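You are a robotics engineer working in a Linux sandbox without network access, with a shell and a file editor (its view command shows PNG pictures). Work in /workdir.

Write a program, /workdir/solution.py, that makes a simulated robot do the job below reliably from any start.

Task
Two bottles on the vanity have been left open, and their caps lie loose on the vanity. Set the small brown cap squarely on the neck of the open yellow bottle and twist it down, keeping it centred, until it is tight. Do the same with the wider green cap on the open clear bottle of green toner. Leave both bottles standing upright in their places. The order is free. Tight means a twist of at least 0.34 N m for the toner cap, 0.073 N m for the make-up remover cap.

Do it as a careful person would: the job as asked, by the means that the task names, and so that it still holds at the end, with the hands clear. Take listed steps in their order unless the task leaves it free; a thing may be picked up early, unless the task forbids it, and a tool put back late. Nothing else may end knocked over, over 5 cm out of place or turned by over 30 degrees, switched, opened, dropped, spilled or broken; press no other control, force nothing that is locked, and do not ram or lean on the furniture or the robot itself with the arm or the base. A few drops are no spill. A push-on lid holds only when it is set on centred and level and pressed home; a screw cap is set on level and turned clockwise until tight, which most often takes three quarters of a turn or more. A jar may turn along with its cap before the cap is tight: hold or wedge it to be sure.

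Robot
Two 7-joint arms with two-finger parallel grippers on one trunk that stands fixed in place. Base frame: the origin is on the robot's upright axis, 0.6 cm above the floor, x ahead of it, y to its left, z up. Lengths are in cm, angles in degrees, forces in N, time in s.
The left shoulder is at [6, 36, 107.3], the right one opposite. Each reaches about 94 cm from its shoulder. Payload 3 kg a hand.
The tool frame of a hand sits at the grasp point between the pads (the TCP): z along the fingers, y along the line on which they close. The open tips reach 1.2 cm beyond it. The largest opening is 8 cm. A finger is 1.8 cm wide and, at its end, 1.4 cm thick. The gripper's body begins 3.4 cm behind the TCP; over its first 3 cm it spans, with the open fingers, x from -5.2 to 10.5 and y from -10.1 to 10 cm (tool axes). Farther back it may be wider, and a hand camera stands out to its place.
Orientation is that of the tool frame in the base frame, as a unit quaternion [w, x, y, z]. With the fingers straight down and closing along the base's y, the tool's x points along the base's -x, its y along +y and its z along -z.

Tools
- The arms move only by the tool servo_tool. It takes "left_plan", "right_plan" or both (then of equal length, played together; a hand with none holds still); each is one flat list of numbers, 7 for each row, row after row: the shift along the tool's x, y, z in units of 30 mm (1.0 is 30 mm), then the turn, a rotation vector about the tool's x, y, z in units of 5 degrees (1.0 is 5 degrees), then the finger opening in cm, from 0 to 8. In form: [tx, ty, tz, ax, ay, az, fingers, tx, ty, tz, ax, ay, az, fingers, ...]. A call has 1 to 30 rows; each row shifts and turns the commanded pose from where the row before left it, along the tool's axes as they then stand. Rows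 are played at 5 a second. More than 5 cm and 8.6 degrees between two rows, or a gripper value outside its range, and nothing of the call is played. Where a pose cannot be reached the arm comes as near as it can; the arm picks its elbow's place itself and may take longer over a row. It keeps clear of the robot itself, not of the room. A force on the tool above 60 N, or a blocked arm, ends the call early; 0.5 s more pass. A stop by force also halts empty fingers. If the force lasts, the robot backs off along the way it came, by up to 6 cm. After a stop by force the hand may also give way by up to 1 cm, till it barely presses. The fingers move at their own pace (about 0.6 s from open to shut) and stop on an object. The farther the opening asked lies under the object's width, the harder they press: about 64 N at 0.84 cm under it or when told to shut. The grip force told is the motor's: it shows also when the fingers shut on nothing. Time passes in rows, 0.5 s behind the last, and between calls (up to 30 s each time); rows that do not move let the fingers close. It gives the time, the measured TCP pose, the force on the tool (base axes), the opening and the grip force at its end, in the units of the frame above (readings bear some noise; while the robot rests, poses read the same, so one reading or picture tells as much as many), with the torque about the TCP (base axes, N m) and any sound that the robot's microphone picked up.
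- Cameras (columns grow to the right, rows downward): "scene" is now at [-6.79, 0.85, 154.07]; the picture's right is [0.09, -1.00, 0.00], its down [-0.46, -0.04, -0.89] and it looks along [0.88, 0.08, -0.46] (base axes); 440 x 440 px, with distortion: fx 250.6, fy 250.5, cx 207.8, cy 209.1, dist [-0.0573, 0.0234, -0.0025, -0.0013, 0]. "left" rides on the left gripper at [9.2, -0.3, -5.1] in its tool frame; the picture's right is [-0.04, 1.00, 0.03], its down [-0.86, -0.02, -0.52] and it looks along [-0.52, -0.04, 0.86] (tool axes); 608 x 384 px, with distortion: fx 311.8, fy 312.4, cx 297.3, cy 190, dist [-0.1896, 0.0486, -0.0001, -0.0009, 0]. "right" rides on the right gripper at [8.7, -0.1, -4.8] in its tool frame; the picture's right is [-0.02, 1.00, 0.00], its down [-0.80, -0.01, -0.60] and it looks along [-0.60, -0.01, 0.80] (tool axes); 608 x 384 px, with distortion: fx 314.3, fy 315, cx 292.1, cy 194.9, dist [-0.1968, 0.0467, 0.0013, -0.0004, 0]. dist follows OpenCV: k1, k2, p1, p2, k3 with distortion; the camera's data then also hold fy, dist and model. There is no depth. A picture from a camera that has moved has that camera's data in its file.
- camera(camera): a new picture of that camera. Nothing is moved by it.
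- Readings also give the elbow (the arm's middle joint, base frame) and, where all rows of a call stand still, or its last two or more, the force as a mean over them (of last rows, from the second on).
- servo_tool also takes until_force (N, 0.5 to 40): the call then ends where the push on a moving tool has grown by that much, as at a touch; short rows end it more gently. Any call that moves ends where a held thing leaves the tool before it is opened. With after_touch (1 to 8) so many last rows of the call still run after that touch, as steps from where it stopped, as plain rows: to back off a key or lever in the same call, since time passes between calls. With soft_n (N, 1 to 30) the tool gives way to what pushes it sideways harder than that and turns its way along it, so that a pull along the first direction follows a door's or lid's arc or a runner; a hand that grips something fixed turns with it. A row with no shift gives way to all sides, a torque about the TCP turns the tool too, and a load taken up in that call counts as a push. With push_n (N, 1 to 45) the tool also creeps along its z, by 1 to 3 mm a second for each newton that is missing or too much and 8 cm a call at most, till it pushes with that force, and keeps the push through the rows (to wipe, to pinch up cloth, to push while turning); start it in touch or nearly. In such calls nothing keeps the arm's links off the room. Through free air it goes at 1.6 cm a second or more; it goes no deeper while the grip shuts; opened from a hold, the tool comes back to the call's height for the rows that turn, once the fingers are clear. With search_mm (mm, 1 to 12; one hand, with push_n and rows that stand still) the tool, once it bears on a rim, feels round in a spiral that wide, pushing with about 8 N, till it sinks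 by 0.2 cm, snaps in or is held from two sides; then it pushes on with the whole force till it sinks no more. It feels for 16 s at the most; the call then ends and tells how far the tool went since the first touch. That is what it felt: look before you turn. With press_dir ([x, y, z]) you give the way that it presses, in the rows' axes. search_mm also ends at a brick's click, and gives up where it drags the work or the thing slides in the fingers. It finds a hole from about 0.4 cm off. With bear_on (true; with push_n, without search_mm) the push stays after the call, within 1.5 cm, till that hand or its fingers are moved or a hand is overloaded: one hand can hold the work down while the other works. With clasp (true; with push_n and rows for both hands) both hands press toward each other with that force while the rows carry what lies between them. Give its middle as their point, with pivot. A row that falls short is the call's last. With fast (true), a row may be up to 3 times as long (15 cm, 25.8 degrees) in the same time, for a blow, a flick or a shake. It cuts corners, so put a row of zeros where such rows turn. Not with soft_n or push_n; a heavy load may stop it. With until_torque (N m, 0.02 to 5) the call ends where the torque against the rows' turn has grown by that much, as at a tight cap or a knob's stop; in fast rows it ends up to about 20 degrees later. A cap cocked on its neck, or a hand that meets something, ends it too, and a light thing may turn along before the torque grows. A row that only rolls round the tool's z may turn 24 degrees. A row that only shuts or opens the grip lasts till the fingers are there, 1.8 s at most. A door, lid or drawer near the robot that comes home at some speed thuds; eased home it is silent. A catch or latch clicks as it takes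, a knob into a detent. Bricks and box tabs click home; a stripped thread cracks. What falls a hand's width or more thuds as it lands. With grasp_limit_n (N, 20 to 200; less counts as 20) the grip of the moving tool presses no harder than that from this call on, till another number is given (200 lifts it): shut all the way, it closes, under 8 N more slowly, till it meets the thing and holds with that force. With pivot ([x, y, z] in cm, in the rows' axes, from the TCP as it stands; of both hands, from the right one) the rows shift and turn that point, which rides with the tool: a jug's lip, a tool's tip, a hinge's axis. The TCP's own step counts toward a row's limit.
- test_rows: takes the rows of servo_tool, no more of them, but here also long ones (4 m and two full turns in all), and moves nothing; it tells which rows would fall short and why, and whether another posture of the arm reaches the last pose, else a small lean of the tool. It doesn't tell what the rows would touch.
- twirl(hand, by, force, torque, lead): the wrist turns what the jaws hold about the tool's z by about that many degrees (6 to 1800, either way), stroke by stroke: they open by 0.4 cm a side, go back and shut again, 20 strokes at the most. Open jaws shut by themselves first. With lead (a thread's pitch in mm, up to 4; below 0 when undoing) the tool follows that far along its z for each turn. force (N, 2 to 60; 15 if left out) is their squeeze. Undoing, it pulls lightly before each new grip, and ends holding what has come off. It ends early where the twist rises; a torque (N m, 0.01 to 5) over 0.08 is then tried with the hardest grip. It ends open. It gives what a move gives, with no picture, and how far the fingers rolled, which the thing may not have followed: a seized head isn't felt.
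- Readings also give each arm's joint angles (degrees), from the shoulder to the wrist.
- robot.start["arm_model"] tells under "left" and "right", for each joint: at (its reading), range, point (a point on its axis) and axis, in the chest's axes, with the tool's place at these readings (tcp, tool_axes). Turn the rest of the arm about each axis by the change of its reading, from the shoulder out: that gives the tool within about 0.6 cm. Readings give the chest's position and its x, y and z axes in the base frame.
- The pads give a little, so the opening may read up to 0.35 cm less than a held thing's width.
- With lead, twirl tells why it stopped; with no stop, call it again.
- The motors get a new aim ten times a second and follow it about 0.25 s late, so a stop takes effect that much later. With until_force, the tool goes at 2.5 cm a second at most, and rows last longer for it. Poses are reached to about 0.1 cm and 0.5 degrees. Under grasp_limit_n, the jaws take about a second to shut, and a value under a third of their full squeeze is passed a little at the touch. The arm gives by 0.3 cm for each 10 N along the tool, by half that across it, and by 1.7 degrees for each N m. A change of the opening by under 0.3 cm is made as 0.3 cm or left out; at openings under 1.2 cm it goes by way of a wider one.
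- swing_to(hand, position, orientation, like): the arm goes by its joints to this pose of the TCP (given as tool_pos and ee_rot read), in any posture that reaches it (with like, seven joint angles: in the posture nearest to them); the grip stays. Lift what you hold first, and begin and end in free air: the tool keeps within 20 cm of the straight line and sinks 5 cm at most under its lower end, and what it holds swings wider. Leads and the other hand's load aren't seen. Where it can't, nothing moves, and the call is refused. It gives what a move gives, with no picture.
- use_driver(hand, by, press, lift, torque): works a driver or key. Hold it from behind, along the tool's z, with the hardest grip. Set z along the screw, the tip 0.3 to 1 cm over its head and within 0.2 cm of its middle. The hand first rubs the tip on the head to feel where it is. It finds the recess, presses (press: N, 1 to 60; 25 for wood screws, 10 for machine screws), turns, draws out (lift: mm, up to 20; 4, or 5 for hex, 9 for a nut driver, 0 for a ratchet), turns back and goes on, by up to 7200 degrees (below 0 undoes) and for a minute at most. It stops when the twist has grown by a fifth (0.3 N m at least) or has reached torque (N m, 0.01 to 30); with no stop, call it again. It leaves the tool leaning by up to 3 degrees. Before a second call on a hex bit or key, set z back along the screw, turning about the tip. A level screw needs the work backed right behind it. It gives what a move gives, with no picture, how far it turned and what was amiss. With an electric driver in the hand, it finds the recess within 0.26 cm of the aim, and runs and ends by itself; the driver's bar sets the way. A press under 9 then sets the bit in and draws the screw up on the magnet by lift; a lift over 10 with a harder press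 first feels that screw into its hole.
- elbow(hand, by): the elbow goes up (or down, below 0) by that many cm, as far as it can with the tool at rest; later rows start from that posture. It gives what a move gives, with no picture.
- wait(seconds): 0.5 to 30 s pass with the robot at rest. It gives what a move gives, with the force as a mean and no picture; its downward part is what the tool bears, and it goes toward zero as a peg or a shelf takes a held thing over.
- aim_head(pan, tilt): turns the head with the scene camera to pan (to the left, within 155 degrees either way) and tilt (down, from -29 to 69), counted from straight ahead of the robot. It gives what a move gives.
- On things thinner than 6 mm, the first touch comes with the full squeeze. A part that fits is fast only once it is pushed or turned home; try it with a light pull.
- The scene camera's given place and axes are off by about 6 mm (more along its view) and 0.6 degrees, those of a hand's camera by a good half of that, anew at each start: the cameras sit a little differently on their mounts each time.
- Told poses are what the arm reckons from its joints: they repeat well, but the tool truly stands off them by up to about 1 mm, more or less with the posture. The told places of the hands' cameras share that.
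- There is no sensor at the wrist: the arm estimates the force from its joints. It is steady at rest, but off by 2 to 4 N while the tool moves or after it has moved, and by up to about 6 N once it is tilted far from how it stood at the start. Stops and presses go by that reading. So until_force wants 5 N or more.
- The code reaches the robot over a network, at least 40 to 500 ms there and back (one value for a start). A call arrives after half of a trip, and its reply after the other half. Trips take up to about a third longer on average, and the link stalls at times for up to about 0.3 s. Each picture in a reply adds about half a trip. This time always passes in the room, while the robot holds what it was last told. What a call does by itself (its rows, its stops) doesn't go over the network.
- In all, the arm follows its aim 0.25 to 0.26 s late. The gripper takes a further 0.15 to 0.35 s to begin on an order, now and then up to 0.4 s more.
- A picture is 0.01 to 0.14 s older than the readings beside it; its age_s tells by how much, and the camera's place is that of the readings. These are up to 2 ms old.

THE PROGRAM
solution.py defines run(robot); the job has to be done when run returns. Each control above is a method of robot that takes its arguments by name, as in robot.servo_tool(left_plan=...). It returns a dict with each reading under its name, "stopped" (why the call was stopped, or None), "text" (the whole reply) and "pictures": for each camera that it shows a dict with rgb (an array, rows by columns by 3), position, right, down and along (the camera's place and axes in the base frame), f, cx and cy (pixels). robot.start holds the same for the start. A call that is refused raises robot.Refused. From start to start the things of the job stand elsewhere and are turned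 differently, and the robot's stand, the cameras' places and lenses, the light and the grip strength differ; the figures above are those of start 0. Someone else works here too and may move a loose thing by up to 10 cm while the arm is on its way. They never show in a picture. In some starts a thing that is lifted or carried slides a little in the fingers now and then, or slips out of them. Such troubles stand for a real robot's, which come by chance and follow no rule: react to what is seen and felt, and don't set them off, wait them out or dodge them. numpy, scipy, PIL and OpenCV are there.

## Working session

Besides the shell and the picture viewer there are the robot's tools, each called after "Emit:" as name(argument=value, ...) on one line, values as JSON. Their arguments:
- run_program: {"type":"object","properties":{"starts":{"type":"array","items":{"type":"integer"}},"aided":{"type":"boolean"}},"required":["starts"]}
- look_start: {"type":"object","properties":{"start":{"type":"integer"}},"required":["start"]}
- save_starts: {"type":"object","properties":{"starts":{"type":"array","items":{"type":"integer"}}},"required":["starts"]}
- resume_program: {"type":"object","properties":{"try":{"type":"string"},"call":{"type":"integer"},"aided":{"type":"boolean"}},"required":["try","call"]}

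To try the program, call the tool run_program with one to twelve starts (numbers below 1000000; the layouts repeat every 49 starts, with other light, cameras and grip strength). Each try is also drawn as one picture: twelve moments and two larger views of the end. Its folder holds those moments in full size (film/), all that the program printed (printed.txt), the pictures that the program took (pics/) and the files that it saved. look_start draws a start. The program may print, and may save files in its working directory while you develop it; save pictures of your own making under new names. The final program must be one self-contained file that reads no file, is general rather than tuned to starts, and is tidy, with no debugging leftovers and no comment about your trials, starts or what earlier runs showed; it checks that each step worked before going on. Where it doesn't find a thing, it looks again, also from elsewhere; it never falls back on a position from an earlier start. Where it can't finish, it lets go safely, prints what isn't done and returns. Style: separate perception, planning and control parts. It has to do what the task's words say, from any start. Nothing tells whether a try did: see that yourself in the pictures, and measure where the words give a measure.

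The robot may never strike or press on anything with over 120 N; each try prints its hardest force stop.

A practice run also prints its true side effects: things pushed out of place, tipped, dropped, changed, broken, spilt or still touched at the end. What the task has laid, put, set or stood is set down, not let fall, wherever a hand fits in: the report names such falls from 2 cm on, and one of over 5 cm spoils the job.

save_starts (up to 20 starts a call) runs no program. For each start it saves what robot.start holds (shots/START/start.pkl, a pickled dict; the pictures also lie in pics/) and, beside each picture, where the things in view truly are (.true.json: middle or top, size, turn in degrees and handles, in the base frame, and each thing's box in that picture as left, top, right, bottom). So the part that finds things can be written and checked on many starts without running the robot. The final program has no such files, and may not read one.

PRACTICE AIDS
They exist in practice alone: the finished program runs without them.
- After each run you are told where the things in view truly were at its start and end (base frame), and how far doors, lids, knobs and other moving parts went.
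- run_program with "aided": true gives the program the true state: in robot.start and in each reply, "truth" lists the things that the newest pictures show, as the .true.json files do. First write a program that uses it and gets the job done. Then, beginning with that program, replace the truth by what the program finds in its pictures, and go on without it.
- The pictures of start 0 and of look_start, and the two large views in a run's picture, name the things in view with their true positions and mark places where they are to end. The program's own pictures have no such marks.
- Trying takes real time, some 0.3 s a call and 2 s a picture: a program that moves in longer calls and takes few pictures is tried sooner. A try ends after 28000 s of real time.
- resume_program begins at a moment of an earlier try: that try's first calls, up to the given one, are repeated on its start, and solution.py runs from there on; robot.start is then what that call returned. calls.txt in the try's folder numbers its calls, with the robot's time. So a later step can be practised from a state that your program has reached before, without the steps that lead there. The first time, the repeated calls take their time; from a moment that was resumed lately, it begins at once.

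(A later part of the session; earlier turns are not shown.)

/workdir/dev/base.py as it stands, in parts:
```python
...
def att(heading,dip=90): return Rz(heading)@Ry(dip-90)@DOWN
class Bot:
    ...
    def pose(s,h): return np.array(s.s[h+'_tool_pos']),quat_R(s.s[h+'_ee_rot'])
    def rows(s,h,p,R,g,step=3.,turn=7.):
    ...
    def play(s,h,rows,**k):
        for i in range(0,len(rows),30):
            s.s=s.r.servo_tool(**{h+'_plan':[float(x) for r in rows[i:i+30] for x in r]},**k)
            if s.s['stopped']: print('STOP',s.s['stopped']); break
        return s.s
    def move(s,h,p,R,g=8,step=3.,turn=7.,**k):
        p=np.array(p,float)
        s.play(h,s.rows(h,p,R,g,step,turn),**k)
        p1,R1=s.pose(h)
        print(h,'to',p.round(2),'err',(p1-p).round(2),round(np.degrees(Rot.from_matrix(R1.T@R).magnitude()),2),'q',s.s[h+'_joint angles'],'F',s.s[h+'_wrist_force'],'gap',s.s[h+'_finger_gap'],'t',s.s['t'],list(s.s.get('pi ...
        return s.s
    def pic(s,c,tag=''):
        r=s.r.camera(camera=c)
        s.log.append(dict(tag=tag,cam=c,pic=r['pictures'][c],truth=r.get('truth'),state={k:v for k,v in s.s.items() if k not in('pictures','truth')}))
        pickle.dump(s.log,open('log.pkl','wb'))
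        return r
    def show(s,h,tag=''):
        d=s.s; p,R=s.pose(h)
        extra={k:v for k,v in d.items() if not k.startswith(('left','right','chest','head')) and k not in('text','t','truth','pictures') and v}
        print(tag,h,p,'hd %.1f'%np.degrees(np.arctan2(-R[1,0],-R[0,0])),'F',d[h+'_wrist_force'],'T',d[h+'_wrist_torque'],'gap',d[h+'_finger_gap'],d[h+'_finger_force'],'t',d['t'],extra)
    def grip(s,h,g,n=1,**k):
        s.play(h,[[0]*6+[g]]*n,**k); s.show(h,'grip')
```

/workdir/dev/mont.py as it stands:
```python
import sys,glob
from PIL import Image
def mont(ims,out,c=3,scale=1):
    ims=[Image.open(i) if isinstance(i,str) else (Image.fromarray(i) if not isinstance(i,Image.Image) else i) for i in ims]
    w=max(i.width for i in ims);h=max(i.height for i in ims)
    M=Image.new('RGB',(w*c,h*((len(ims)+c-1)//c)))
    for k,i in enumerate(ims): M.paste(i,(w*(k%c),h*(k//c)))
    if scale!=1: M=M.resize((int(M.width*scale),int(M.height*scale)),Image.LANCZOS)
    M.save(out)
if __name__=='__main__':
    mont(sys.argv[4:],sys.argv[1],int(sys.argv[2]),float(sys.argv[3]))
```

Emit:
run_program(starts=[0], aided=true)

```text
start 0: the program ran to its end; ended at 39 s after 27 calls; force stops 0; side effects: toner was pushed out of place; toner is still touched; toner/cap is still touched; picture: runs/005_start0/film.png
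truly, at the start (base frame, cm): make-up remover bottle middle [81.6, 1.4, 93.3], turned -164.0 degrees; toner bottle middle [70.9, 5.5, 94.1], turned -44.0 degrees; make-up remover cap middle [61.3, -15.5, 86.9], turned -92.0 degrees; lipstick cap middle [90.8, -14.9, 117.2], turned -122.0 degrees; mascara middle [91.3, -17.0, 118.0], turned -92.0 degrees; lipstick middle [90.8, -14.9, 115.5], turned -122.0 degrees; lipstick cap middle [91.4, -12.9, 117.2], turned -122.0 degrees; lipstick cap middle [91.1, -10.7, 117.2], turned -122.0 degrees; toner cap middle [56.1, -4.4, 86.9], turned -88.0 degrees; lipstick middle [91.4, -12.9, 115.5], turned -122.0 degrees; lipstick middle [91.1, -10.7, 115.5], turned -122.0 degrees; eye cream tube middle [91.3, -6.9, 116.8], turned -104.0 degrees; eye pencil middle [67.6, -10.7, 86.1], turned -10.0 degrees; lash serum cap middle [94.7, -15.1, 124.2], turned -122.0 degrees; tweezers arm middle [65.4, -6.3, 86.1], turned to -0.0 degrees (shut 0.0, open 5.0); tweezers middle [65.2, -5.9, 86.1], turned -156.0 degrees
truly, at the end (base frame, cm): toner bottle middle [55.4, -0.1, 93.8], turned -44.0 degrees; toner cap middle [55.3, 0.0, 105.0], turned 32.0 degrees; tweezers middle [66.3, -2.5, 86.1], turned -158.0 degrees; tweezers middle [65.2, -5.9, 86.1], turned -156.0 degrees; tweezers arm middle [66.4, -2.9, 86.1], turned to -0.0 degrees (shut 0.0, open 5.0); tweezers arm middle [65.4, -6.3, 86.1], turned to -0.0 degrees (shut 0.0, open 5.0); make-up remover cap middle [61.3, -15.5, 86.9], turned -92.0 degrees; eye pencil middle [67.6, -10.7, 86.1], turned -10.0 degrees; lip pencil middle [76.7, -6.9, 86.1], turned -180.0 degrees; eye pencil middle [77.2, -5.7, 86.0], turned -178.0 degrees; lip brush middle [77.7, -4.0,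 86.0], turned 2.0 degrees; eyeshadow brush middle [78.1, -8.6, 86.1], turned -4.0 degrees; powder brush middle [74.4, -13.9, 87.1], turned 4.0 degrees; woven vinyl mat middle [81.4, -6.6, 85.5], turned -92.0 degrees; tail comb middle [73.1, -18.3, 85.9], turned 177.0 degrees; lip pencil middle [89.0, -5.1, 92.4], turned -91.0 degrees
truly, parts that move: tweezers arm turns from 0 (shut) to 5 (open) degrees: -0 at the start, -0 to -0 on the way, -0 at the end; tweezers arm turns from 0 (shut) to 5 (open) degrees: -0 at the start, -0 to -0 on the way, -0 at the end; tweezers arm turns from 0 (shut) to 5 (open) degrees: -0 at the start, -0 to -0 on the way, -0 at the end; blush compact lid turns from 0 (shut) to 125 (open) degrees: -0 at the start, -0 to -0 on the way, -0 at the end
.13  0.06] 0.25 q [4.2, 16.8, 4.9, 121.7, 109.3, 59.6, -141.1] F [-1.1, 3.2, 0.7] gap 7.99 t 22.0 []
left to [68.4  10.86 98.14] err [ 0.05  0.   -0.02] 0.2 q [5.9, 23.1, 6.0, 117.6, 112.1, 58.0, -144.5] F [-0.8, 4.3, -0.6] gap 7.99 t 23.0 []
left to [70.9  5.5 97.1] err [-0.05  0.02  0.02] 0.16 q [9.6, 29.3, 7.8, 109.1, 114.8, 53.1, -144.3] F [-0.2, 2.6, 1.0] gap 7.99 t 24.9 []
grip left [70.82  5.51 97.09] hd -63.2 F [-0.6, 1.6, 1.0] T [0.16, -0.06, -0.06] gap 4.18 36.5 t 27.2 {}
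left to [70.9  5.5 97.7] err [ 0.07  0.02 -0.02] 0.4 q [9.5, 29.0, 7.8, 109.0, 114.6, 53.3, -143.7] F [-0.2, 1.3, -0.1] gap 4.18 t 28.4 []
left to [55.3  0.  97.7] err [ 0.02  0.   -0.16] 0.16 q [14.4, 12.9, 14.0, 133.4, 132.5, 52.2, -157.6] F [-0.2, 1.6, -1.4] gap 4.18 t 32.4 []
STOP stopped in row 12 (left hand): the force on the tool changed by as much as was asked; the commanded pose now lies on the row's line, as far along as the tool got
left to [55.3  0.  96.1] err [ 0.06 -0.01  0.76] 0.21 q [14.4, 13.9, 13.9, 133.1, 132.7, 52.7, -158.4] F [-0.3, 2.1, -0.5] gap 4.18 t 35.4 []
 left [ 5.536e+01 -1.000e-02  9.686e+01] hd -65.5 F [-0.3, 2.1, -0.5] T [-0.13, -0.27, 0.08] gap 4.18 36.1 t 35.4 {'stopped': "stopped in row 12 (left hand): the force on the tool changed by as much as was asked; the commanded pose now lies on the row's line, as far along as the tool got", 'stopped in row 12 (left hand)': "the force on the tool changed by as much as was asked; the commanded pose now lies on the row's line, as far along as the tool got"}
[{'name': 'toner bottle', 'centre': [55.4, -0.1, 93.8], 'size': [4.3, 4.3, 16.8], 'yaw': -44.0, 'tilt': 1, 'foot_top_z': [85.4, 102.3]}]
right to [ 55.3   0.  110. ] err [ 0.03 -0.02 -0.02] 0.33 q [19.4, 10.1, 17.9, 101.9, -3.3, 68.3, -76.7] F [-0.7, -1.7, -0.6] gap 3.89 t 37.6 []
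[{'name': 'toner bottle', 'centre': [55.4, -0.1, 93.8], 'size': [4.3, 4.3, 16.8], 'yaw': -44.0, 'tilt': 1, 'foot_top_z': [85.4, 102.3]}, {'name': 'toner cap', 'centre': [55.3, 0.0, 109.0], 'size': [4.0, 4.0, 3.0], 'yaw': -3.0, 'tilt': 0, 'foot_top_z': [107.5, 110.5]}]
right to [ 55.3   0.  106. ] err [-0.07  0.    0.04] 0.44 q [17.0, 12.0, 20.6, 105.5, -4.4, 63.5, -110.6] F [0.6, -0.1, -1.7] gap 3.89 t 39.2 []
[{'name': 'toner bottle', 'centre': [55.4, -0.1, 93.8], 'size': [4.3, 4.3, 16.8], 'yaw': -44.0, 'tilt': 1, 'foot_top_z': [85.4, 102.3]}, {'name': 'toner cap', 'centre': [55.3, 0.0, 105.0], 'size': [4.0, 4.0, 3.0], 'yaw': 32.0, 'tilt': 0, 'foot_top_z': [103.5, 106.6]}]
```

```bash
cd /workdir/runs/005_start0; python3 /workdir/dev/mont.py /workdir/dev/a.png 3 1 $(ls pics/*.png | grep -v 000_ | grep -v scene | sed -n '1p;2p;3p;5p;6p;7p'); head -9 printed.txt | cut -c1-200; tail -2 calls.txt
```

```text
left to [ 48.  32. 122.] err [-0.08  0.02 -0.01] 0.16 q [3.4, -25.0, 1.5, 122.3, 0.8, 82.6, 4.7] F [-0.7, 0.6, 0.6] gap 7.99 t 2.4 []
right to [ 56.1  -4.4 110. ] err [-0.07  0.03  0.01] 0.23 q [17.3, 6.8, 15.7, 105.9, -1.8, 67.7, 3.4] F [0.5, -1.1, -0.5] gap 7.99 t 8.3 []
right to [56.1 -4.4 95. ] err [ 0.04 -0.01 -0.03] 0.21 q [18.0, 16.3, 14.8, 116.6, -5.6, 47.7, 5.9] F [-0.6, -1.9, 0.1] gap 6.0 t 10.1 []
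right to [56.1 -4.4 87.9] err [0.08 0.01 0.05] 0.45 q [19.1, 23.4, 13.4, 118.0, -8.4, 39.4, 8.2] F [0.1, -0.9, -0.2] gap 6.0 t 11.7 []
grip right [56.16 -4.41 87.99] hd 29.5 F [0.2, -1.0, -0.6] T [0.13, 0.01, 0.08] gap 3.89 25.1 t 13.7 {}
right to [56.1 -4.4 89.4] err [-0.03 -0.01 -0.09] 0.13 q [18.8, 21.8, 13.8, 118.0, -7.8, 41.0, 7.4] F [0.4, -1.9, -1.7] gap 3.89 t 14.4 []
right to [ 56.1  -4.4 112. ] err [ 0.06 -0.04  0.12] 0.13 q [17.1, 6.2, 15.8, 103.5, -1.8, 70.6, 3.3] F [-0.1, -0.5, -2.1] gap 3.89 t 16.6 []
right to [ 56.1 -18.  112. ] err [-0.06  0.02 -0.02] 0.43 q [10.0, -4.5, 9.5, 116.4, 0.8, 68.3, -95.4] F [-0.2, -0.9, -1.1] gap 3.89 t 19.8 []
left to [ 67.15  13.53 101.66] err [ 0.01 -0.13  0.06] 0.25 q [4.2, 16.8, 4.9, 121.7, 109.3, 59.6, -141.1] F [-1.1, 3.2, 0.7] gap 7.99 t 22.0 []
26 39.2 s servo_tool
27 39.3 s camera
```

View /workdir/dev/a.png

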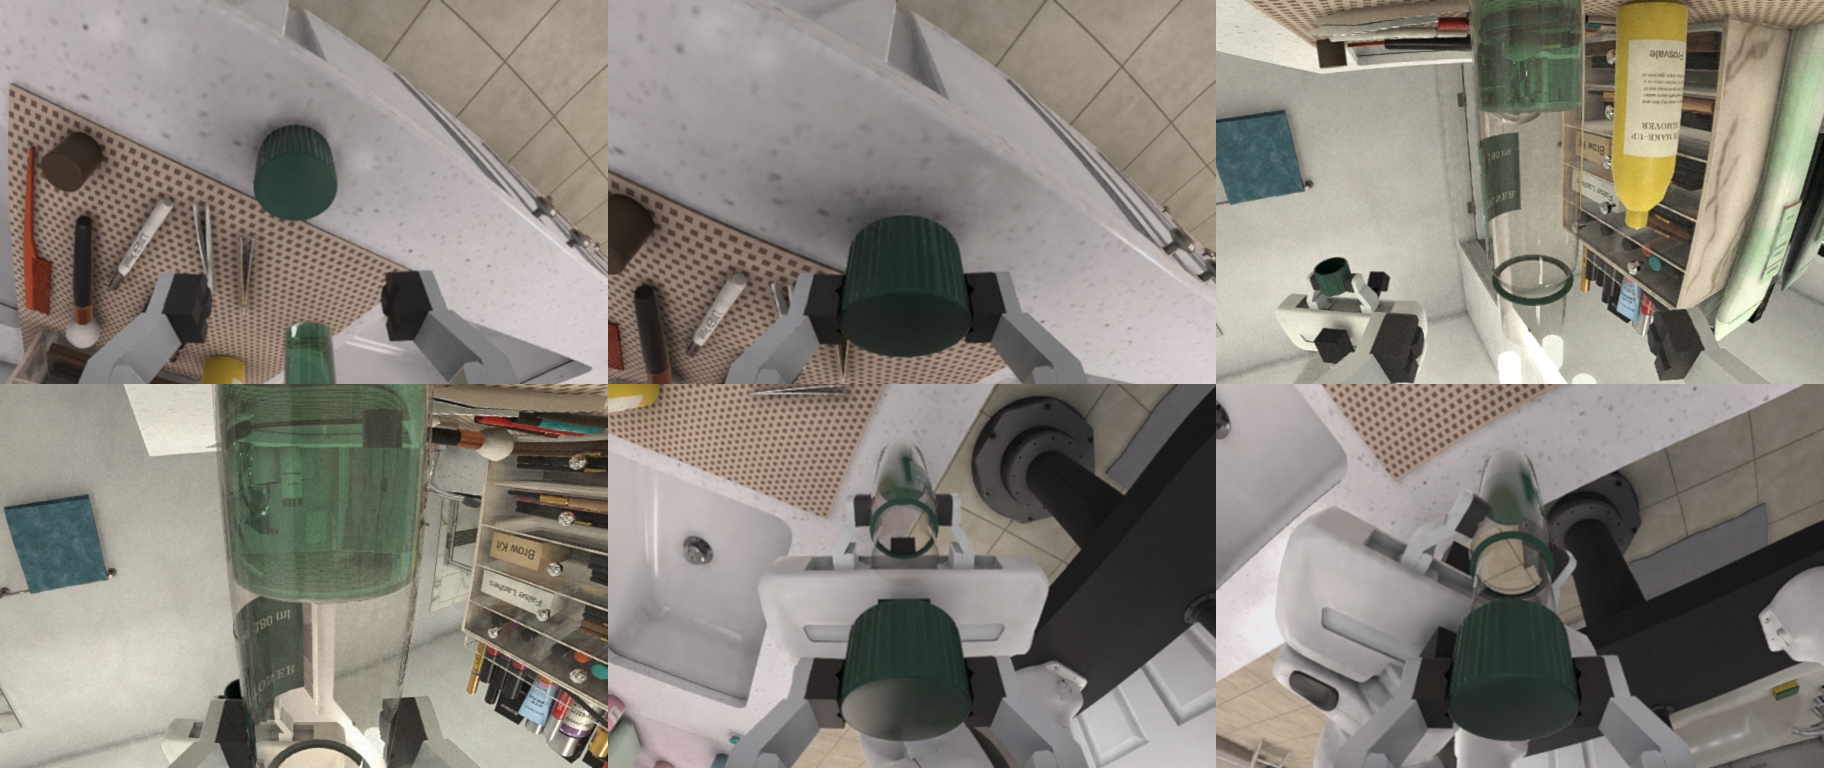

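```bash
cd /workdir; sed -i "s/if not k.startswith(('left','right','chest','head'))/if not k.startswith(('left','right','chest','head','stopped'))/; s/print('STOP',s.s\['stopped'\])/print('STOP',s.s['stopped'][:230])/; s/^DOWN=/np.set_printoptions(suppress=True)\nDOWN=/" dev/base.py; cat dev/base.py > solution.py; cat >> solution.py <<'E'

def run(robot):
    b=Bot(robot)
    def tr():
        r=b.pic('right'); print('  truth',[(x['centre'],x['yaw'],x['tilt']) for x in r['truth'] if 'toner' in x['name']])
    b.move('right',[55.4,-.1,105.6],att(150),g=0)
    b.play('right',[[0,0,.1/3,0,0,0,0]]*30,until_force=6); b.show('right');b.show('left'); tr()
    b.play('right',[[0]*7]*8,push_n=8); b.show('right'); tr()
    for i in range(4):
        b.play('right',[[0,0,0,0,0,1,0]]*4,push_n=8,until_torque=.3); b.show('right')
    tr()
    b.grip('right',4.8)
    b.play('right',[[0,0,0,0,0,-2,4.8]]*8); b.show('right'); tr()
    for i in range(8):
        b.s=robot.twirl(hand='right',by=70,force=25,torque=0.45,lead=3); b.show('right','twirl'); print(b.s['stopped'], b.s['text'][:b.s['text'].find('t: ')+8]); tr()
        p,R=b.pose('right'); b.move('right',p,att(150),g=4.8)
E
```

```text
(no output)
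```

Emit:
resume_program(try="005_start0", call=27, aided=true)

```text
start 0: the program ran to its end; ended at 99 s after 37 calls; force stops 0; side effects: toner was pushed out of place; toner is still touched; picture: runs/006_start0/film.png
truly, at the start (base frame, cm): make-up remover bottle middle [81.6, 1.4, 93.3], turned -164.0 degrees; toner bottle middle [70.9, 5.5, 94.1], turned -44.0 degrees; make-up remover cap middle [61.3, -15.5, 86.9], turned -92.0 degrees; lipstick cap middle [90.8, -14.9, 117.2], turned -122.0 degrees; mascara middle [91.3, -17.0, 118.0], turned -92.0 degrees; lipstick middle [90.8, -14.9, 115.5], turned -122.0 degrees; lipstick cap middle [91.4, -12.9, 117.2], turned -122.0 degrees; lipstick cap middle [91.1, -10.7, 117.2], turned -122.0 degrees; toner cap middle [56.1, -4.4, 86.9], turned -88.0 degrees; lipstick middle [91.4, -12.9, 115.5], turned -122.0 degrees; lipstick middle [91.1, -10.7, 115.5], turned -122.0 degrees; eye cream tube middle [91.3, -6.9, 116.8], turned -104.0 degrees; eye pencil middle [67.6, -10.7, 86.1], turned -10.0 degrees; lash serum cap middle [94.7, -15.1, 124.2], turned -122.0 degrees; tweezers arm middle [65.4, -6.3, 86.1], turned to -0.0 degrees (shut 0.0, open 5.0); tweezers middle [65.2, -5.9, 86.1], turned -156.0 degrees
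truly, at the end (base frame, cm): make-up remover bottle middle [81.6, 1.4, 93.3], turned -164.0 degrees; toner bottle middle [55.0, 0.1, 94.0], turned -49.0 degrees; toner cap middle [54.0, 1.0, 102.3], turned -43.0 degrees; tweezers middle [66.3, -2.5, 86.1], turned -158.0 degrees; tweezers middle [65.2, -5.9, 86.1], turned -156.0 degrees; tweezers arm middle [66.4, -2.9, 86.1], turned to -0.0 degrees (shut 0.0, open 5.0); tweezers arm middle [65.4, -6.3, 86.1], turned to -0.0 degrees (shut 0.0, open 5.0); make-up remover cap middle [61.3, -15.5, 86.9], turned -92.0 degrees; eye pencil middle [67.6, -10.7, 86.1], turned -10.0 degrees; lip pencil middle [76.7, -6.9, 86.1], turned -180.0 degrees; eye pencil middle [77.2, -5.7, 86.0], turned -178.0 degrees; lip brush middle [77.7, -4.0, 86.0], turned 2.0 degrees; eyeshadow brush middle [78.1, -8.6, 86.1], turned -4.0 degrees; powder brush middle [74.4, -13.9, 87.1], turned 4.0 degrees; woven vinyl mat middle [81.4, -6.6, 85.5], turned -92.0 degrees; tail comb middle [73.1, -18.3, 85.9], turned 177.0 degrees
truly, parts that move: tweezers arm turns from 0 (shut) to 5 (open) degrees: -0 at the start, -0 to -0 on the way, -0 at the end; tweezers arm turns from 0 (shut) to 5 (open) degrees: -0 at the start, -0 to -0 on the way, -0 at the end; tweezers arm turns from 0 (shut) to 5 (open) degrees: -0 at the start, -0 to -0 on the way, -0 at the end; blush compact lid turns from 0 (shut) to 125 (open) degrees: -0 at the start, -0 to -0 on the way, -0 at the end
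t 62.9 {}
the jaws are shut, and hold nothing t: 62.9

  truth [([55.0, 0.1, 94.0], -49.0, 6), ([54.0, 1.0, 102.2], -43.0, 6)]
right to [ 56.36  -0.35 104.52] err [ 0.05 -0.03 -0.02] 0.23 q [15.8, 14.1, 21.1, 105.1, -5.5, 62.0, -111.1] F [-0.9, -0.2, -2.5] gap 4.82 t 64.3 []
twirl right [ 56.43  -0.41 104.48] hd 150.0 F [-0.9, -0.2, -2.4] T [0.05, -0.13, 0.04] gap 0.05 0.1 t 68.7 {}
the jaws are shut, and hold nothing t: 68.7

  truth [([55.0, 0.1, 94.0], -49.0, 6), ([54.0, 1.0, 102.3], -43.0, 6)]
right to [ 56.43  -0.41 104.48] err [0. 0. 0.] 0.23 q [15.8, 14.1, 21.1, 105.1, -5.5, 62.0, -111.1] F [-0.9, -0.3, -2.4] gap 4.8 t 70.1 []
twirl right [ 56.44  -0.41 104.47] hd 150.2 F [-1.2, -0.4, -2.2] T [0.17, -0.16, 0.13] gap 0.0 26.5 t 74.5 {}
the jaws are shut, and hold nothing t: 74.5

  truth [([55.0, 0.1, 94.0], -49.0, 6), ([54.0, 1.0, 102.3], -43.0, 6)]
right to [ 56.44  -0.41 104.47] err [-0.03 -0.01  0.  ] 0.33 q [15.8, 13.8, 21.1, 105.5, -5.8, 61.4, -111.2] F [-1.4, 0.0, -2.3] gap 4.75 t 75.9 []
twirl right [ 56.42  -0.33 104.43] hd 150.2 F [-1.5, -0.1, -2.3] T [-0.07, -0.19, 0.02] gap 0.0 2.2 t 80.3 {}
the jaws are shut, and hold nothing t: 80.3

  truth [([55.0, 0.1, 94.0], -49.0, 6), ([54.0, 1.0, 102.3], -43.0, 5)]
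right to [ 56.42  -0.33 104.43] err [ 0.   -0.01  0.02] 0.2 q [15.8, 14.1, 21.1, 105.1, -5.6, 61.9, -110.8] F [-0.8, -0.6, -1.5] gap 4.8 t 81.7 []
twirl right [ 56.42  -0.34 104.45] hd 149.8 F [-0.8, -0.6, -1.6] T [0.02, -0.08, 0.05] gap 0.0 0.1 t 86.1 {}
the jaws are shut, and hold nothing t: 86.1

  truth [([55.0, 0.1, 94.0], -49.0, 6), ([54.0, 1.0, 102.3], -43.0, 6)]
right to [ 56.42  -0.34 104.45] err [0. 0. 0.] 0.36 q [15.8, 14.1, 21.1, 105.1, -5.7, 61.9, -111.3] F [-0.9, -0.9, -1.7] gap 4.8 t 87.5 []
twirl right [ 56.42  -0.34 104.44] hd 150.3 F [-0.8, -0.9, -1.6] T [0.11, -0.02, 0.02] gap 0.0 0.0 t 91.9 {}
the jaws are shut, and hold nothing t: 91.9

  truth [([55.0, 0.1, 94.0], -49.0, 6), ([54.0, 1.0, 102.3], -43.0, 6)]
right to [ 56.42  -0.34 104.44] err [-0.02  0.    0.  ] 0.37 q [15.9, 13.9, 21.1, 105.4, -5.8, 61.5, -110.7] F [-1.0, -0.6, 0.1] gap 4.8 t 93.3 []
twirl right [ 56.41  -0.34 104.43] hd 149.7 F [-1.0, -0.5, 0.2] T [0.13, -0.1, 0.09] gap 0.0 27.3 t 97.9 {}
the jaws are shut, and hold nothing t: 97.9

  truth [([55.0, 0.1, 94.0], -49.0, 6), ([54.0, 1.0, 102.2], -43.0, 6)]
right to [ 56.41  -0.34 104.43] err [0.   0.   0.02] 0.23 q [15.8, 14.1, 21.1, 105.1, -5.6, 61.9, -110.8] F [-0.1, -0.2, -0.5] gap 4.75 t 99.2 []
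```

```bash
cd /workdir/runs/006_start0; head -24 printed.txt | cut -c1-300;  python3 /workdir/dev/mont.py /workdir/dev/a.png 3 0.8 $(ls pics/*.png | grep right | sed -n '2p;5p;6p')
```

```text
right to [ 55.4  -0.1 105.6] err [0.1  0.02 0.05] 0.52 q [16.9, 12.2, 20.5, 105.9, -4.8, 62.5, -111.3] F [-0.1, -0.6, -1.9] gap 3.89 t 40.1 []
STOP stopped in row 13 (right hand): the force on the tool changed by as much as was asked; the commanded pose now lies on the row's line, as far along as the tool got
 right [ 55.46  -0.09 104.7 ] hd 150.5 F [1.0, -0.7, -0.9] T [0.17, 0.1, 0.14] gap 3.89 25.1 t 43.3 {}
 left [55.34 -0.04 96.84] hd -65.7 F [0.3, 2.8, -1.6] T [-0.28, -0.19, -0.23] gap 4.18 36.3 t 43.3 {}
  truth [([55.4, -0.1, 93.8], -44.0, 1), ([55.5, -0.1, 103.7], 33.0, 0)]
 right [ 55.5   -0.07 104.72] hd 150.5 F [-0.7, -2.6, 8.1] T [0.06, 0.24, 0.1] gap 3.89 25.1 t 45.5 {}
  truth [([55.4, -0.1, 93.8], -44.0, 1), ([55.5, -0.1, 103.7], 33.0, 0)]
 right [ 55.48  -0.08 104.72] hd 130.3 F [0.0, -1.6, 8.2] T [-0.05, 0.1, 0.13] gap 3.89 24.7 t 47.4 {}
 right [ 55.51  -0.08 104.72] hd 110.7 F [1.2, -1.1, 7.5] T [0.2, 0.23, 0.13] gap 3.89 24.6 t 48.7 {}
 right [ 55.51  -0.02 104.71] hd 90.3 F [-0.4, -1.2, 8.2] T [0.07, -0.02, 0.18] gap 3.89 24.4 t 50.0 {}
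 right [ 55.53  -0.07 104.71] hd 70.4 F [1.2, -2.9, 7.9] T [0.14, 0.06, 0.21] gap 3.89 24.4 t 51.4 {}
  truth [([55.4, -0.1, 93.8], -44.0, 1), ([55.5, -0.1, 103.7], -47.0, 0)]
grip right [ 55.5   -0.06 104.71] hd 70.4 F [0.3, -1.8, -1.2] T [0.18, -0.02, 0.15] gap 4.8 0.0 t 53.1 {}
 right [ 55.42  -0.1  104.18] hd 150.5 F [1.1, -0.4, -0.3] T [0.13, 0.1, 0.06] gap 4.8 0.1 t 55.3 {}
  truth [([55.4, 0.1, 93.9], -46.0, 2), ([54.7, 0.0, 101.7], -42.0, 2)]
twirl right [ 55.85  -0.14 104.57] hd 150.0 F [5.1, -6.7, 1.9] T [0.08, 0.24, 0.14] gap 2.26 0.8 t 57.1 {}
the grip shut on nothing t: 57.1

  truth [([55.1, -0.1, 94.0], -50.0, 8), ([54.1, 1.1, 101.7], -46.0, 8)]
right to [ 55.85  -0.14 104.57] err [-0.24  0.1  -0.19] 0.67 q [16.2, 13.5, 21.3, 106.0, -5.5, 62.0, -110.8] F [0.3, -1.5, -1.4] gap 4.8 t 58.5 []
twirl right [ 56.36  -0.35 104.52] hd 150.0 F [0.3, -0.9, -1.9] T [0.03, 0.02, 0.09] gap 0.0 26.2 t 62.9 {}
the jaws are shut, and hold nothing t: 62.9

  truth [([55.0, 0.1, 94.0], -49.0, 6), ([54.0, 1.0, 102.2], -43.0, 6)]
```

View /workdir/dev/a.png

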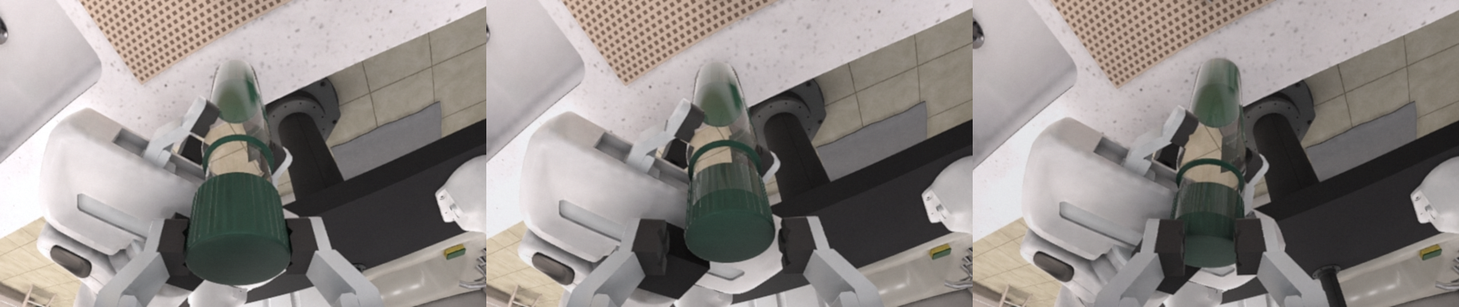

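```bash
cd /workdir/dev; python3 -c "
from base import *; from cam import *; from mont import mont
L=pickle.load(open('../runs/006_start0/log.pkl','rb'))
ims=[cv2.resize(L[i]['pic']['rgb'][120:370,200:400],None,fx=2,fy=2,interpolation=cv2.INTER_CUBIC) for i in (2,3,4,5)]
ims=[np.clip((i/255.)**.6*255,0,255).astype('uint8') for i in ims]
mont(ims,'a.png',4)
for i in (2,3,4,5,6):
    s=L[i]['state'];print([ (t['centre'],t['foot_top_z'],t['box']) for t in L[i]['truth'] if 'toner' in t['name']],s['left_tool_pos'],s['left_wrist_force'],s['left_wrist_torque'],s['left_finger_gap'])
"
```

```text
Traceback (most recent call last):
  File "<string>", line 8, in <module>
    s=L[i]['state'];print([ (t['centre'],t['foot_top_z'],t['box']) for t in L[i]['truth'] if 'toner' in t['name']],s['left_tool_pos'],s['left_wrist_force'],s['left_wrist_torque'],s['left_finger_gap'])
                                                         ~^^^^^^^
KeyError: 'box'
```

View /workdir/dev/a.png

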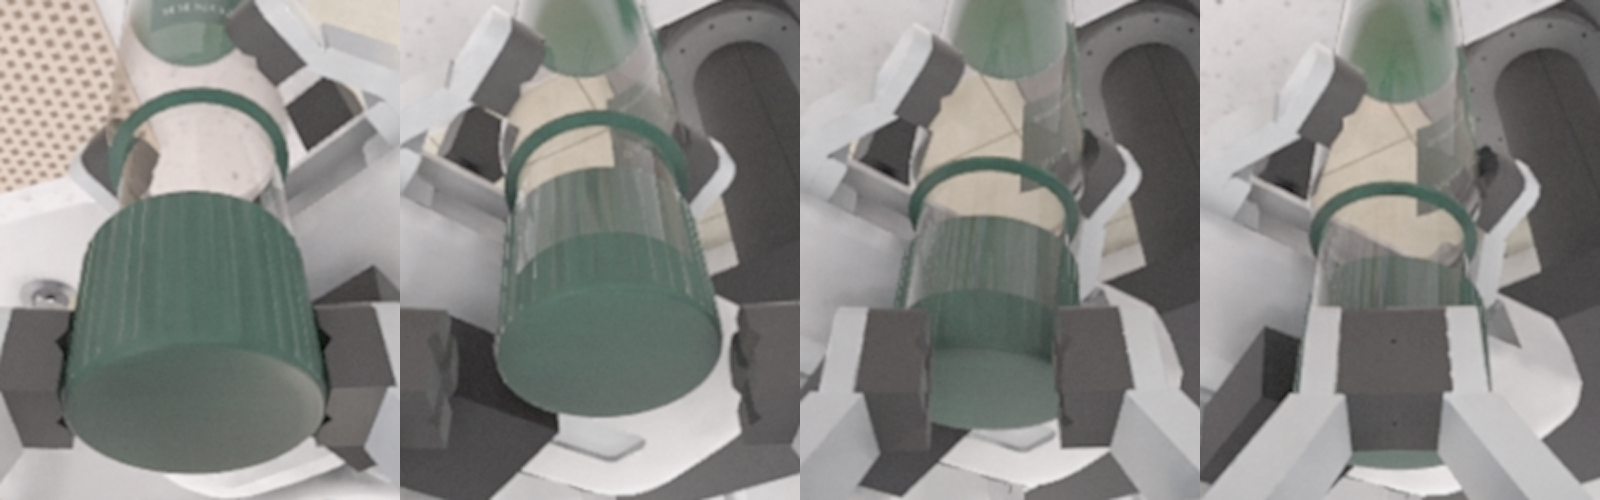

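```bash
cd /workdir; cat dev/base.py > solution.py; cat >> solution.py <<'E'

def run(robot):
    b=Bot(robot)
    def tr():
        r=b.pic('right'); print('  truth',[(x['centre'],x['yaw'],x['tilt']) for x in r['truth'] if 'toner' in x['name']])
    b.move('right',[55.3,-.1,105.6],att(150),g=0)
    b.play('right',[[0,0,.1/3,0,0,0,0]]*30,until_force=6); b.show('right'); tr()
    b.play('right',[[0]*7]*8,push_n=8,search_mm=4); b.show('right'); print(b.s['text'][:b.s['text'].find('t: ')+8]); tr()
    if b.pose('right')[0][2]>104.3: return
    for i in range(4):
        b.play('right',[[0,0,0,0,0,1,0]]*4,push_n=8,until_torque=.3); b.show('right')
    tr()
    b.grip('right',4.8);tr()
    b.play('right',[[0,0,0,0,0,-2,4.8]]*8); b.show('right'); tr()
    for i in range(6):
        b.s=robot.twirl(hand='right',by=70,force=25,torque=0.45,lead=3); b.show('right','twirl'); print(b.s['text'][:b.s['text'].find('t: ')]); tr()
        p,R=b.pose('right'); b.play('right',b.rows('right',p,att(150),4.8))
E
```

```text
(no output)
```

Emit:
resume_program(try="005_start0", call=27, aided=true)

```text
start 0: the program ran to its end; ended at 140 s after 32 calls; force stops 0; side effects: toner was pushed out of place; toner is still touched; picture: runs/007_start0/film.png
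truly, at the start (base frame, cm): make-up remover bottle middle [81.6, 1.4, 93.3], turned -164.0 degrees; toner bottle middle [70.9, 5.5, 94.1], turned -44.0 degrees; make-up remover cap middle [61.3, -15.5, 86.9], turned -92.0 degrees; lipstick cap middle [90.8, -14.9, 117.2], turned -122.0 degrees; mascara middle [91.3, -17.0, 118.0], turned -92.0 degrees; lipstick middle [90.8, -14.9, 115.5], turned -122.0 degrees; lipstick cap middle [91.4, -12.9, 117.2], turned -122.0 degrees; lipstick cap middle [91.1, -10.7, 117.2], turned -122.0 degrees; toner cap middle [56.1, -4.4, 86.9], turned -88.0 degrees; lipstick middle [91.4, -12.9, 115.5], turned -122.0 degrees; lipstick middle [91.1, -10.7, 115.5], turned -122.0 degrees; eye cream tube middle [91.3, -6.9, 116.8], turned -104.0 degrees; eye pencil middle [67.6, -10.7, 86.1], turned -10.0 degrees; lash serum cap middle [94.7, -15.1, 124.2], turned -122.0 degrees; tweezers arm middle [65.4, -6.3, 86.1], turned to -0.0 degrees (shut 0.0, open 5.0); tweezers middle [65.2, -5.9, 86.1], turned -156.0 degrees
truly, at the end (base frame, cm): toner bottle middle [55.3, -0.1, 93.8], turned -47.0 degrees; toner cap middle [55.3, -0.1, 101.1], turned 121.0 degrees; tweezers middle [66.3, -2.5, 86.1], turned -158.0 degrees; tweezers middle [65.2, -5.9, 86.1], turned -156.0 degrees; tweezers arm middle [66.4, -2.9, 86.1], turned to -0.0 degrees (shut 0.0, open 5.0); tweezers arm middle [65.4, -6.3, 86.1], turned to -0.0 degrees (shut 0.0, open 5.0); make-up remover cap middle [61.3, -15.5, 86.9], turned -92.0 degrees; eye pencil middle [67.6, -10.7, 86.1], turned -10.0 degrees; lip pencil middle [76.7, -6.9, 86.1], turned -180.0 degrees; eye pencil middle [77.2, -5.7, 86.0], turned -178.0 degrees; lip brush middle [77.7, -4.0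, 86.0], turned 2.0 degrees; eyeshadow brush middle [78.1, -8.6, 86.1], turned -4.0 degrees; powder brush middle [74.4, -13.9, 87.1], turned 4.0 degrees; woven vinyl mat middle [81.4, -6.6, 85.5], turned -92.0 degrees; tail comb middle [73.1, -18.3, 85.9], turned 177.0 degrees; lip pencil middle [89.0, -5.1, 92.4], turned -91.0 degrees
truly, parts that move: tweezers arm turns from 0 (shut) to 5 (open) degrees: -0 at the start, -0 to -0 on the way, -0 at the end; tweezers arm turns from 0 (shut) to 5 (open) degrees: -0 at the start, -0 to -0 on the way, -0 at the end; tweezers arm turns from 0 (shut) to 5 (open) degrees: -0 at the start, -0 to -0 on the way, -0 at the end
nd): it sank and bears again, or is held from two sides; the commanded pose is now the measured one
 right [ 55.26  -0.11 102.36] hd 150.5 F [-0.8, -0.3, 0.5] T [0.06, -0.12, 0.19] gap 3.89 25.5 t 48.1 {'the right tool went since the first touch': [-0.16, -0.02, -2.34]}
t: 48.1

  truth [([55.4, -0.1, 93.8], -44.0, 1), ([55.3, -0.1, 101.4], 33.0, 1)]
 right [ 55.29  -0.09 102.34] hd 130.5 F [-1.3, -0.6, 6.8] T [0.12, 0.17, 0.09] gap 3.89 25.1 t 49.5 {}
 right [ 55.31  -0.06 102.32] hd 110.4 F [-2.3, -2.7, 7.0] T [0.16, -0.06, 0.09] gap 3.89 25.0 t 50.9 {}
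 right [ 55.32  -0.06 102.29] hd 90.5 F [-2.0, -0.3, 7.4] T [0.05, 0.01, 0.01] gap 3.89 25.2 t 52.2 {}
 right [ 55.3   -0.05 102.27] hd 70.6 F [0.2, -2.4, 7.8] T [0.18, 0.0, 0.08] gap 3.89 24.5 t 53.6 {}
  truth [([55.4, -0.1, 93.8], -44.0, 1), ([55.3, -0.1, 101.3], -47.0, 1)]
grip right [ 55.29  -0.06 102.27] hd 70.5 F [0.2, -0.9, -1.4] T [0.22, -0.01, 0.11] gap 4.8 0.0 t 55.2 {}
  truth [([55.4, -0.1, 93.8], -44.0, 1), ([55.3, -0.1, 101.3], -47.0, 1)]
 right [ 55.25  -0.1  101.74] hd 150.5 F [0.1, -1.8, -2.0] T [0.18, 0.0, 0.17] gap 4.8 0.1 t 57.5 {}
  truth [([55.4, -0.1, 93.8], -44.0, 1), ([55.3, -0.1, 101.3], -47.0, 1)]
twirl right [ 55.34  -0.06 101.72] hd 80.5 F [0.1, -0.1, -0.2] T [0.13, 0.1, 0.22] gap 6.05 0.1 t 65.0 {'fingers rolled': 70.0, 'strokes': 2}

  truth [([55.4, -0.1, 93.8], -44.0, 1), ([55.3, -0.1, 101.2], -117.0, 1)]
twirl right [ 55.31  -0.05 101.67] hd 80.2 F [0.9, -0.4, -1.9] T [0.1, 0.1, 0.18] gap 6.05 0.0 t 75.2 {'fingers rolled': 70.0, 'strokes': 2}

  truth [([55.4, -0.1, 93.8], -45.0, 1), ([55.3, -0.1, 101.1], 173.0, 1)]
twirl right [ 55.29  -0.11 101.58] hd 134.8 F [1.0, -0.4, -1.5] T [0.05, 0.09, 0.05] gap 5.95 0.0 t 93.5 {'fingers rolled': 42.0, 'strokes': 2}

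  truth [([55.4, -0.1, 93.8], -45.0, 1), ([55.3, -0.1, 101.1], 124.0, 1)]
twirl right [ 55.22  -0.05 101.61] hd 144.3 F [0.7, -1.1, 0.6] T [0.12, 0.15, 0.11] gap 5.9 0.2 t 108.5 {'fingers rolled': 2.0, 'strokes': 2}

  truth [([55.4, 0.0, 93.8], -46.0, 0), ([55.3, -0.1, 101.1], 122.0, 0)]
twirl right [ 55.24  -0.07 101.57] hd 143.7 F [0.0, -1.3, -0.6] T [0.16, -0.01, 0.1] gap 5.88 0.0 t 123.3 {'fingers rolled': 2.0, 'strokes': 2}

  truth [([55.3, -0.1, 93.8], -47.0, 0), ([55.3, -0.1, 101.1], 121.0, 0)]
twirl right [ 55.21  -0.06 101.57] hd 143.8 F [0.3, -0.4, -0.8] T [0.02, 0.06, 0.2] gap 6.0 0.2 t 138.2 {'fingers rolled': 2.0, 'strokes': 2}

  truth [([55.3, -0.1, 93.8], -47.0, 0), ([55.3, -0.1, 101.1], 121.0, 0)]
```

```bash
cd /workdir/runs/007_start0; head -9 printed.txt | cut -c1-400
```

```text
right to [ 55.3  -0.1 105.6] err [0.09 0.   0.05] 0.52 q [16.9, 12.0, 20.5, 106.1, -4.8, 62.4, -111.2] F [-0.1, -0.6, -2.2] gap 3.89 t 40.1 []
STOP stopped in row 13 (right hand): the force on the tool changed by as much as was asked; the commanded pose now lies on the row's line, as far along as the tool got
 right [ 55.39  -0.1  104.74] hd 150.5 F [1.7, -0.8, -1.1] T [0.12, 0.12, 0.1] gap 3.89 24.7 t 43.2 {}
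  truth [([55.4, -0.1, 93.8], -44.0, 1), ([55.4, -0.1, 103.7], 33.0, 0)]
STOP stopped in row 8 (right hand): it sank and bears again, or is held from two sides; the commanded pose is now the measured one
 right [ 55.26  -0.11 102.36] hd 150.5 F [-0.8, -0.3, 0.5] T [0.06, -0.12, 0.19] gap 3.89 25.5 t 48.1 {'the right tool went since the first touch': [-0.16, -0.02, -2.34]}
t: 48.1

  truth [([55.4, -0.1, 93.8], -44.0, 1), ([55.3, -0.1, 101.4], 33.0, 1)]
```

```bash
cd /workdir/dev; python3 -c "
from base import *
L=pickle.load(open('../runs/007_start0/log.pkl','rb'))
for l in L[5:]: print(l['state']['stopped'])
print(L[7]['state']['text'][:300]); print(L[7]['state']['text'][-500:])
"; sed -n 38,48p ../runs/007_start0/calls.txt
```

```text
None
None
the twist at the wrist rose to the torque asked for
the twist at the wrist rose to the torque asked for
the twist at the wrist rose to the torque asked for
the twist at the wrist rose to the torque asked for
t: 93.5
left_tool_pos: [55.34, -0.05, 96.85]
left_ee_rot: [0.542, 0.413, 0.646, -0.345]
left_wrist_force: [-1.3, 3.0, -0.2]
left_mean force: [-1.55, 3.08, -0.29]
left_wrist_torque: [0.07, 0.0, -0.02]
left_finger_gap: 4.18
left_finger_force: 36.2
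left_joint angles: [14.4, 13.9, 13.9, 133.1, 132.7, 52
, -0.384, 0.0]
right_wrist_force: [1.0, -0.4, -1.5]
right_mean force: [1.15, -0.49, -1.54]
right_wrist_torque: [0.05, 0.09, 0.05]
right_finger_gap: 5.95
right_finger_force: 0.0
right_joint angles: [15.6, 14.3, 21.8, 109.5, -5.9, 56.9, -94.9]
right_elbow: [19.83, -28.98, 136.0]
chest position: [0.0, -0.01, 107.29]
chest axes: [[1.0, 0.0, 0.0], [0.0, 1.0, 0.0], [0.0, 0.0, 1.0]]
head pan, tilt: [-0.1, 42.0]
fingers rolled: 42.0
strokes: 2
stopped: the twist at the wrist rose to the torque asked for
38 55.2 s servo_tool
39 55.3 s camera
40 57.5 s servo_tool
41 57.5 s camera
42 65.0 s twirl
43 65.1 s camera
44 67.7 s servo_tool
45 75.2 s twirl
46 75.3 s camera
47 78.0 s servo_tool
48 93.5 s twirl
```

```bash
cd /workdir; tail -1 runs/007_start0/calls.txt; cat dev/base.py > solution.py; cat >> solution.py <<'E'

def run(robot):
    b=Bot(robot)
    def tr():
        r=b.pic('right'); print('  truth',[(x['centre'],x['yaw'],x['tilt']) for x in r['truth'] if 'remover' in x['name']])
    b.move('right',[55.3,0,110],att(150),g=6); tr()
    b.move('right',[61.3,-15.5,110],att(90),g=6)
    b.move('right',[61.3,-15.5,94],att(90),g=4.5); tr()
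    b.move('right',[61.3,-15.5,87.7],att(90),g=4.5,step=1.5)
    b.grip('right',0,grasp_limit_n=25)
    b.move('right',[61.3,-15.5,89],att(90),g=0,step=1.5); tr()
    b.move('right',[61.3,-15.5,112],att(90),g=0)
    p,A=b.pose('left'); A=att(-65,10)
    b.move('left',p+[0,0,.7],A,g=0,step=.3)
    b.move('left',p+[-.5,-15,.7],A,g=0,step=1)
    b.move('left',p+[-.5,-15,-.7],A,g=0,step=.1,until_force=6)
    b.grip('left',8)
    p,_=b.pose('left'); d=A[:,2]*[1,1,0]
    b.move('left',p-d*7+[0,0,.5],A,step=1.5)
    A=att(-65,16); G=np.array([81.6,1.4,95.7])
    b.move('left',[60,10,100],A)
    b.move('left',G-d*7+[0,0,2],A)
    b.move('left',G-d*5+[0,0,.3],A); b.pic('left')
    b.move('right',[68,-10,110],att(40,85),g=0);tr()
    b.move('left',G,A,step=1,g=7);tr()
    b.grip('left',0,grasp_limit_n=40)
    b.move('left',G+[0,0,.6],A,g=0,step=.3)
    b.move('left',[70,4,96.3],A,g=0,step=1)
    W=np.array([55.3,0,G[2]])
    b.move('left',W+[0,0,.6],A,g=0,step=1)
    b.move('left',W+[0,0,-1],A,g=0,step=.1,until_force=6); b.show('left'); b.pic('left')
    b.move('right',[W[0],W[1],108],att(80),g=0); tr()
    b.move('right',[W[0],W[1],108],att(150),g=0); tr()
    b.move('right',[W[0],W[1],105],att(150),g=0); tr()
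    b.move('right',[W[0],W[1],103.5],att(150),g=0); tr()
    b.play('right',[[0,0,.1/3,0,0,0,0]]*30,until_force=6); b.show('right'); tr()
    b.play('right',[[0]*7]*8,push_n=8,search_mm=4); b.show('right'); tr()
E
```

```text
59 139.6 s servo_tool
```

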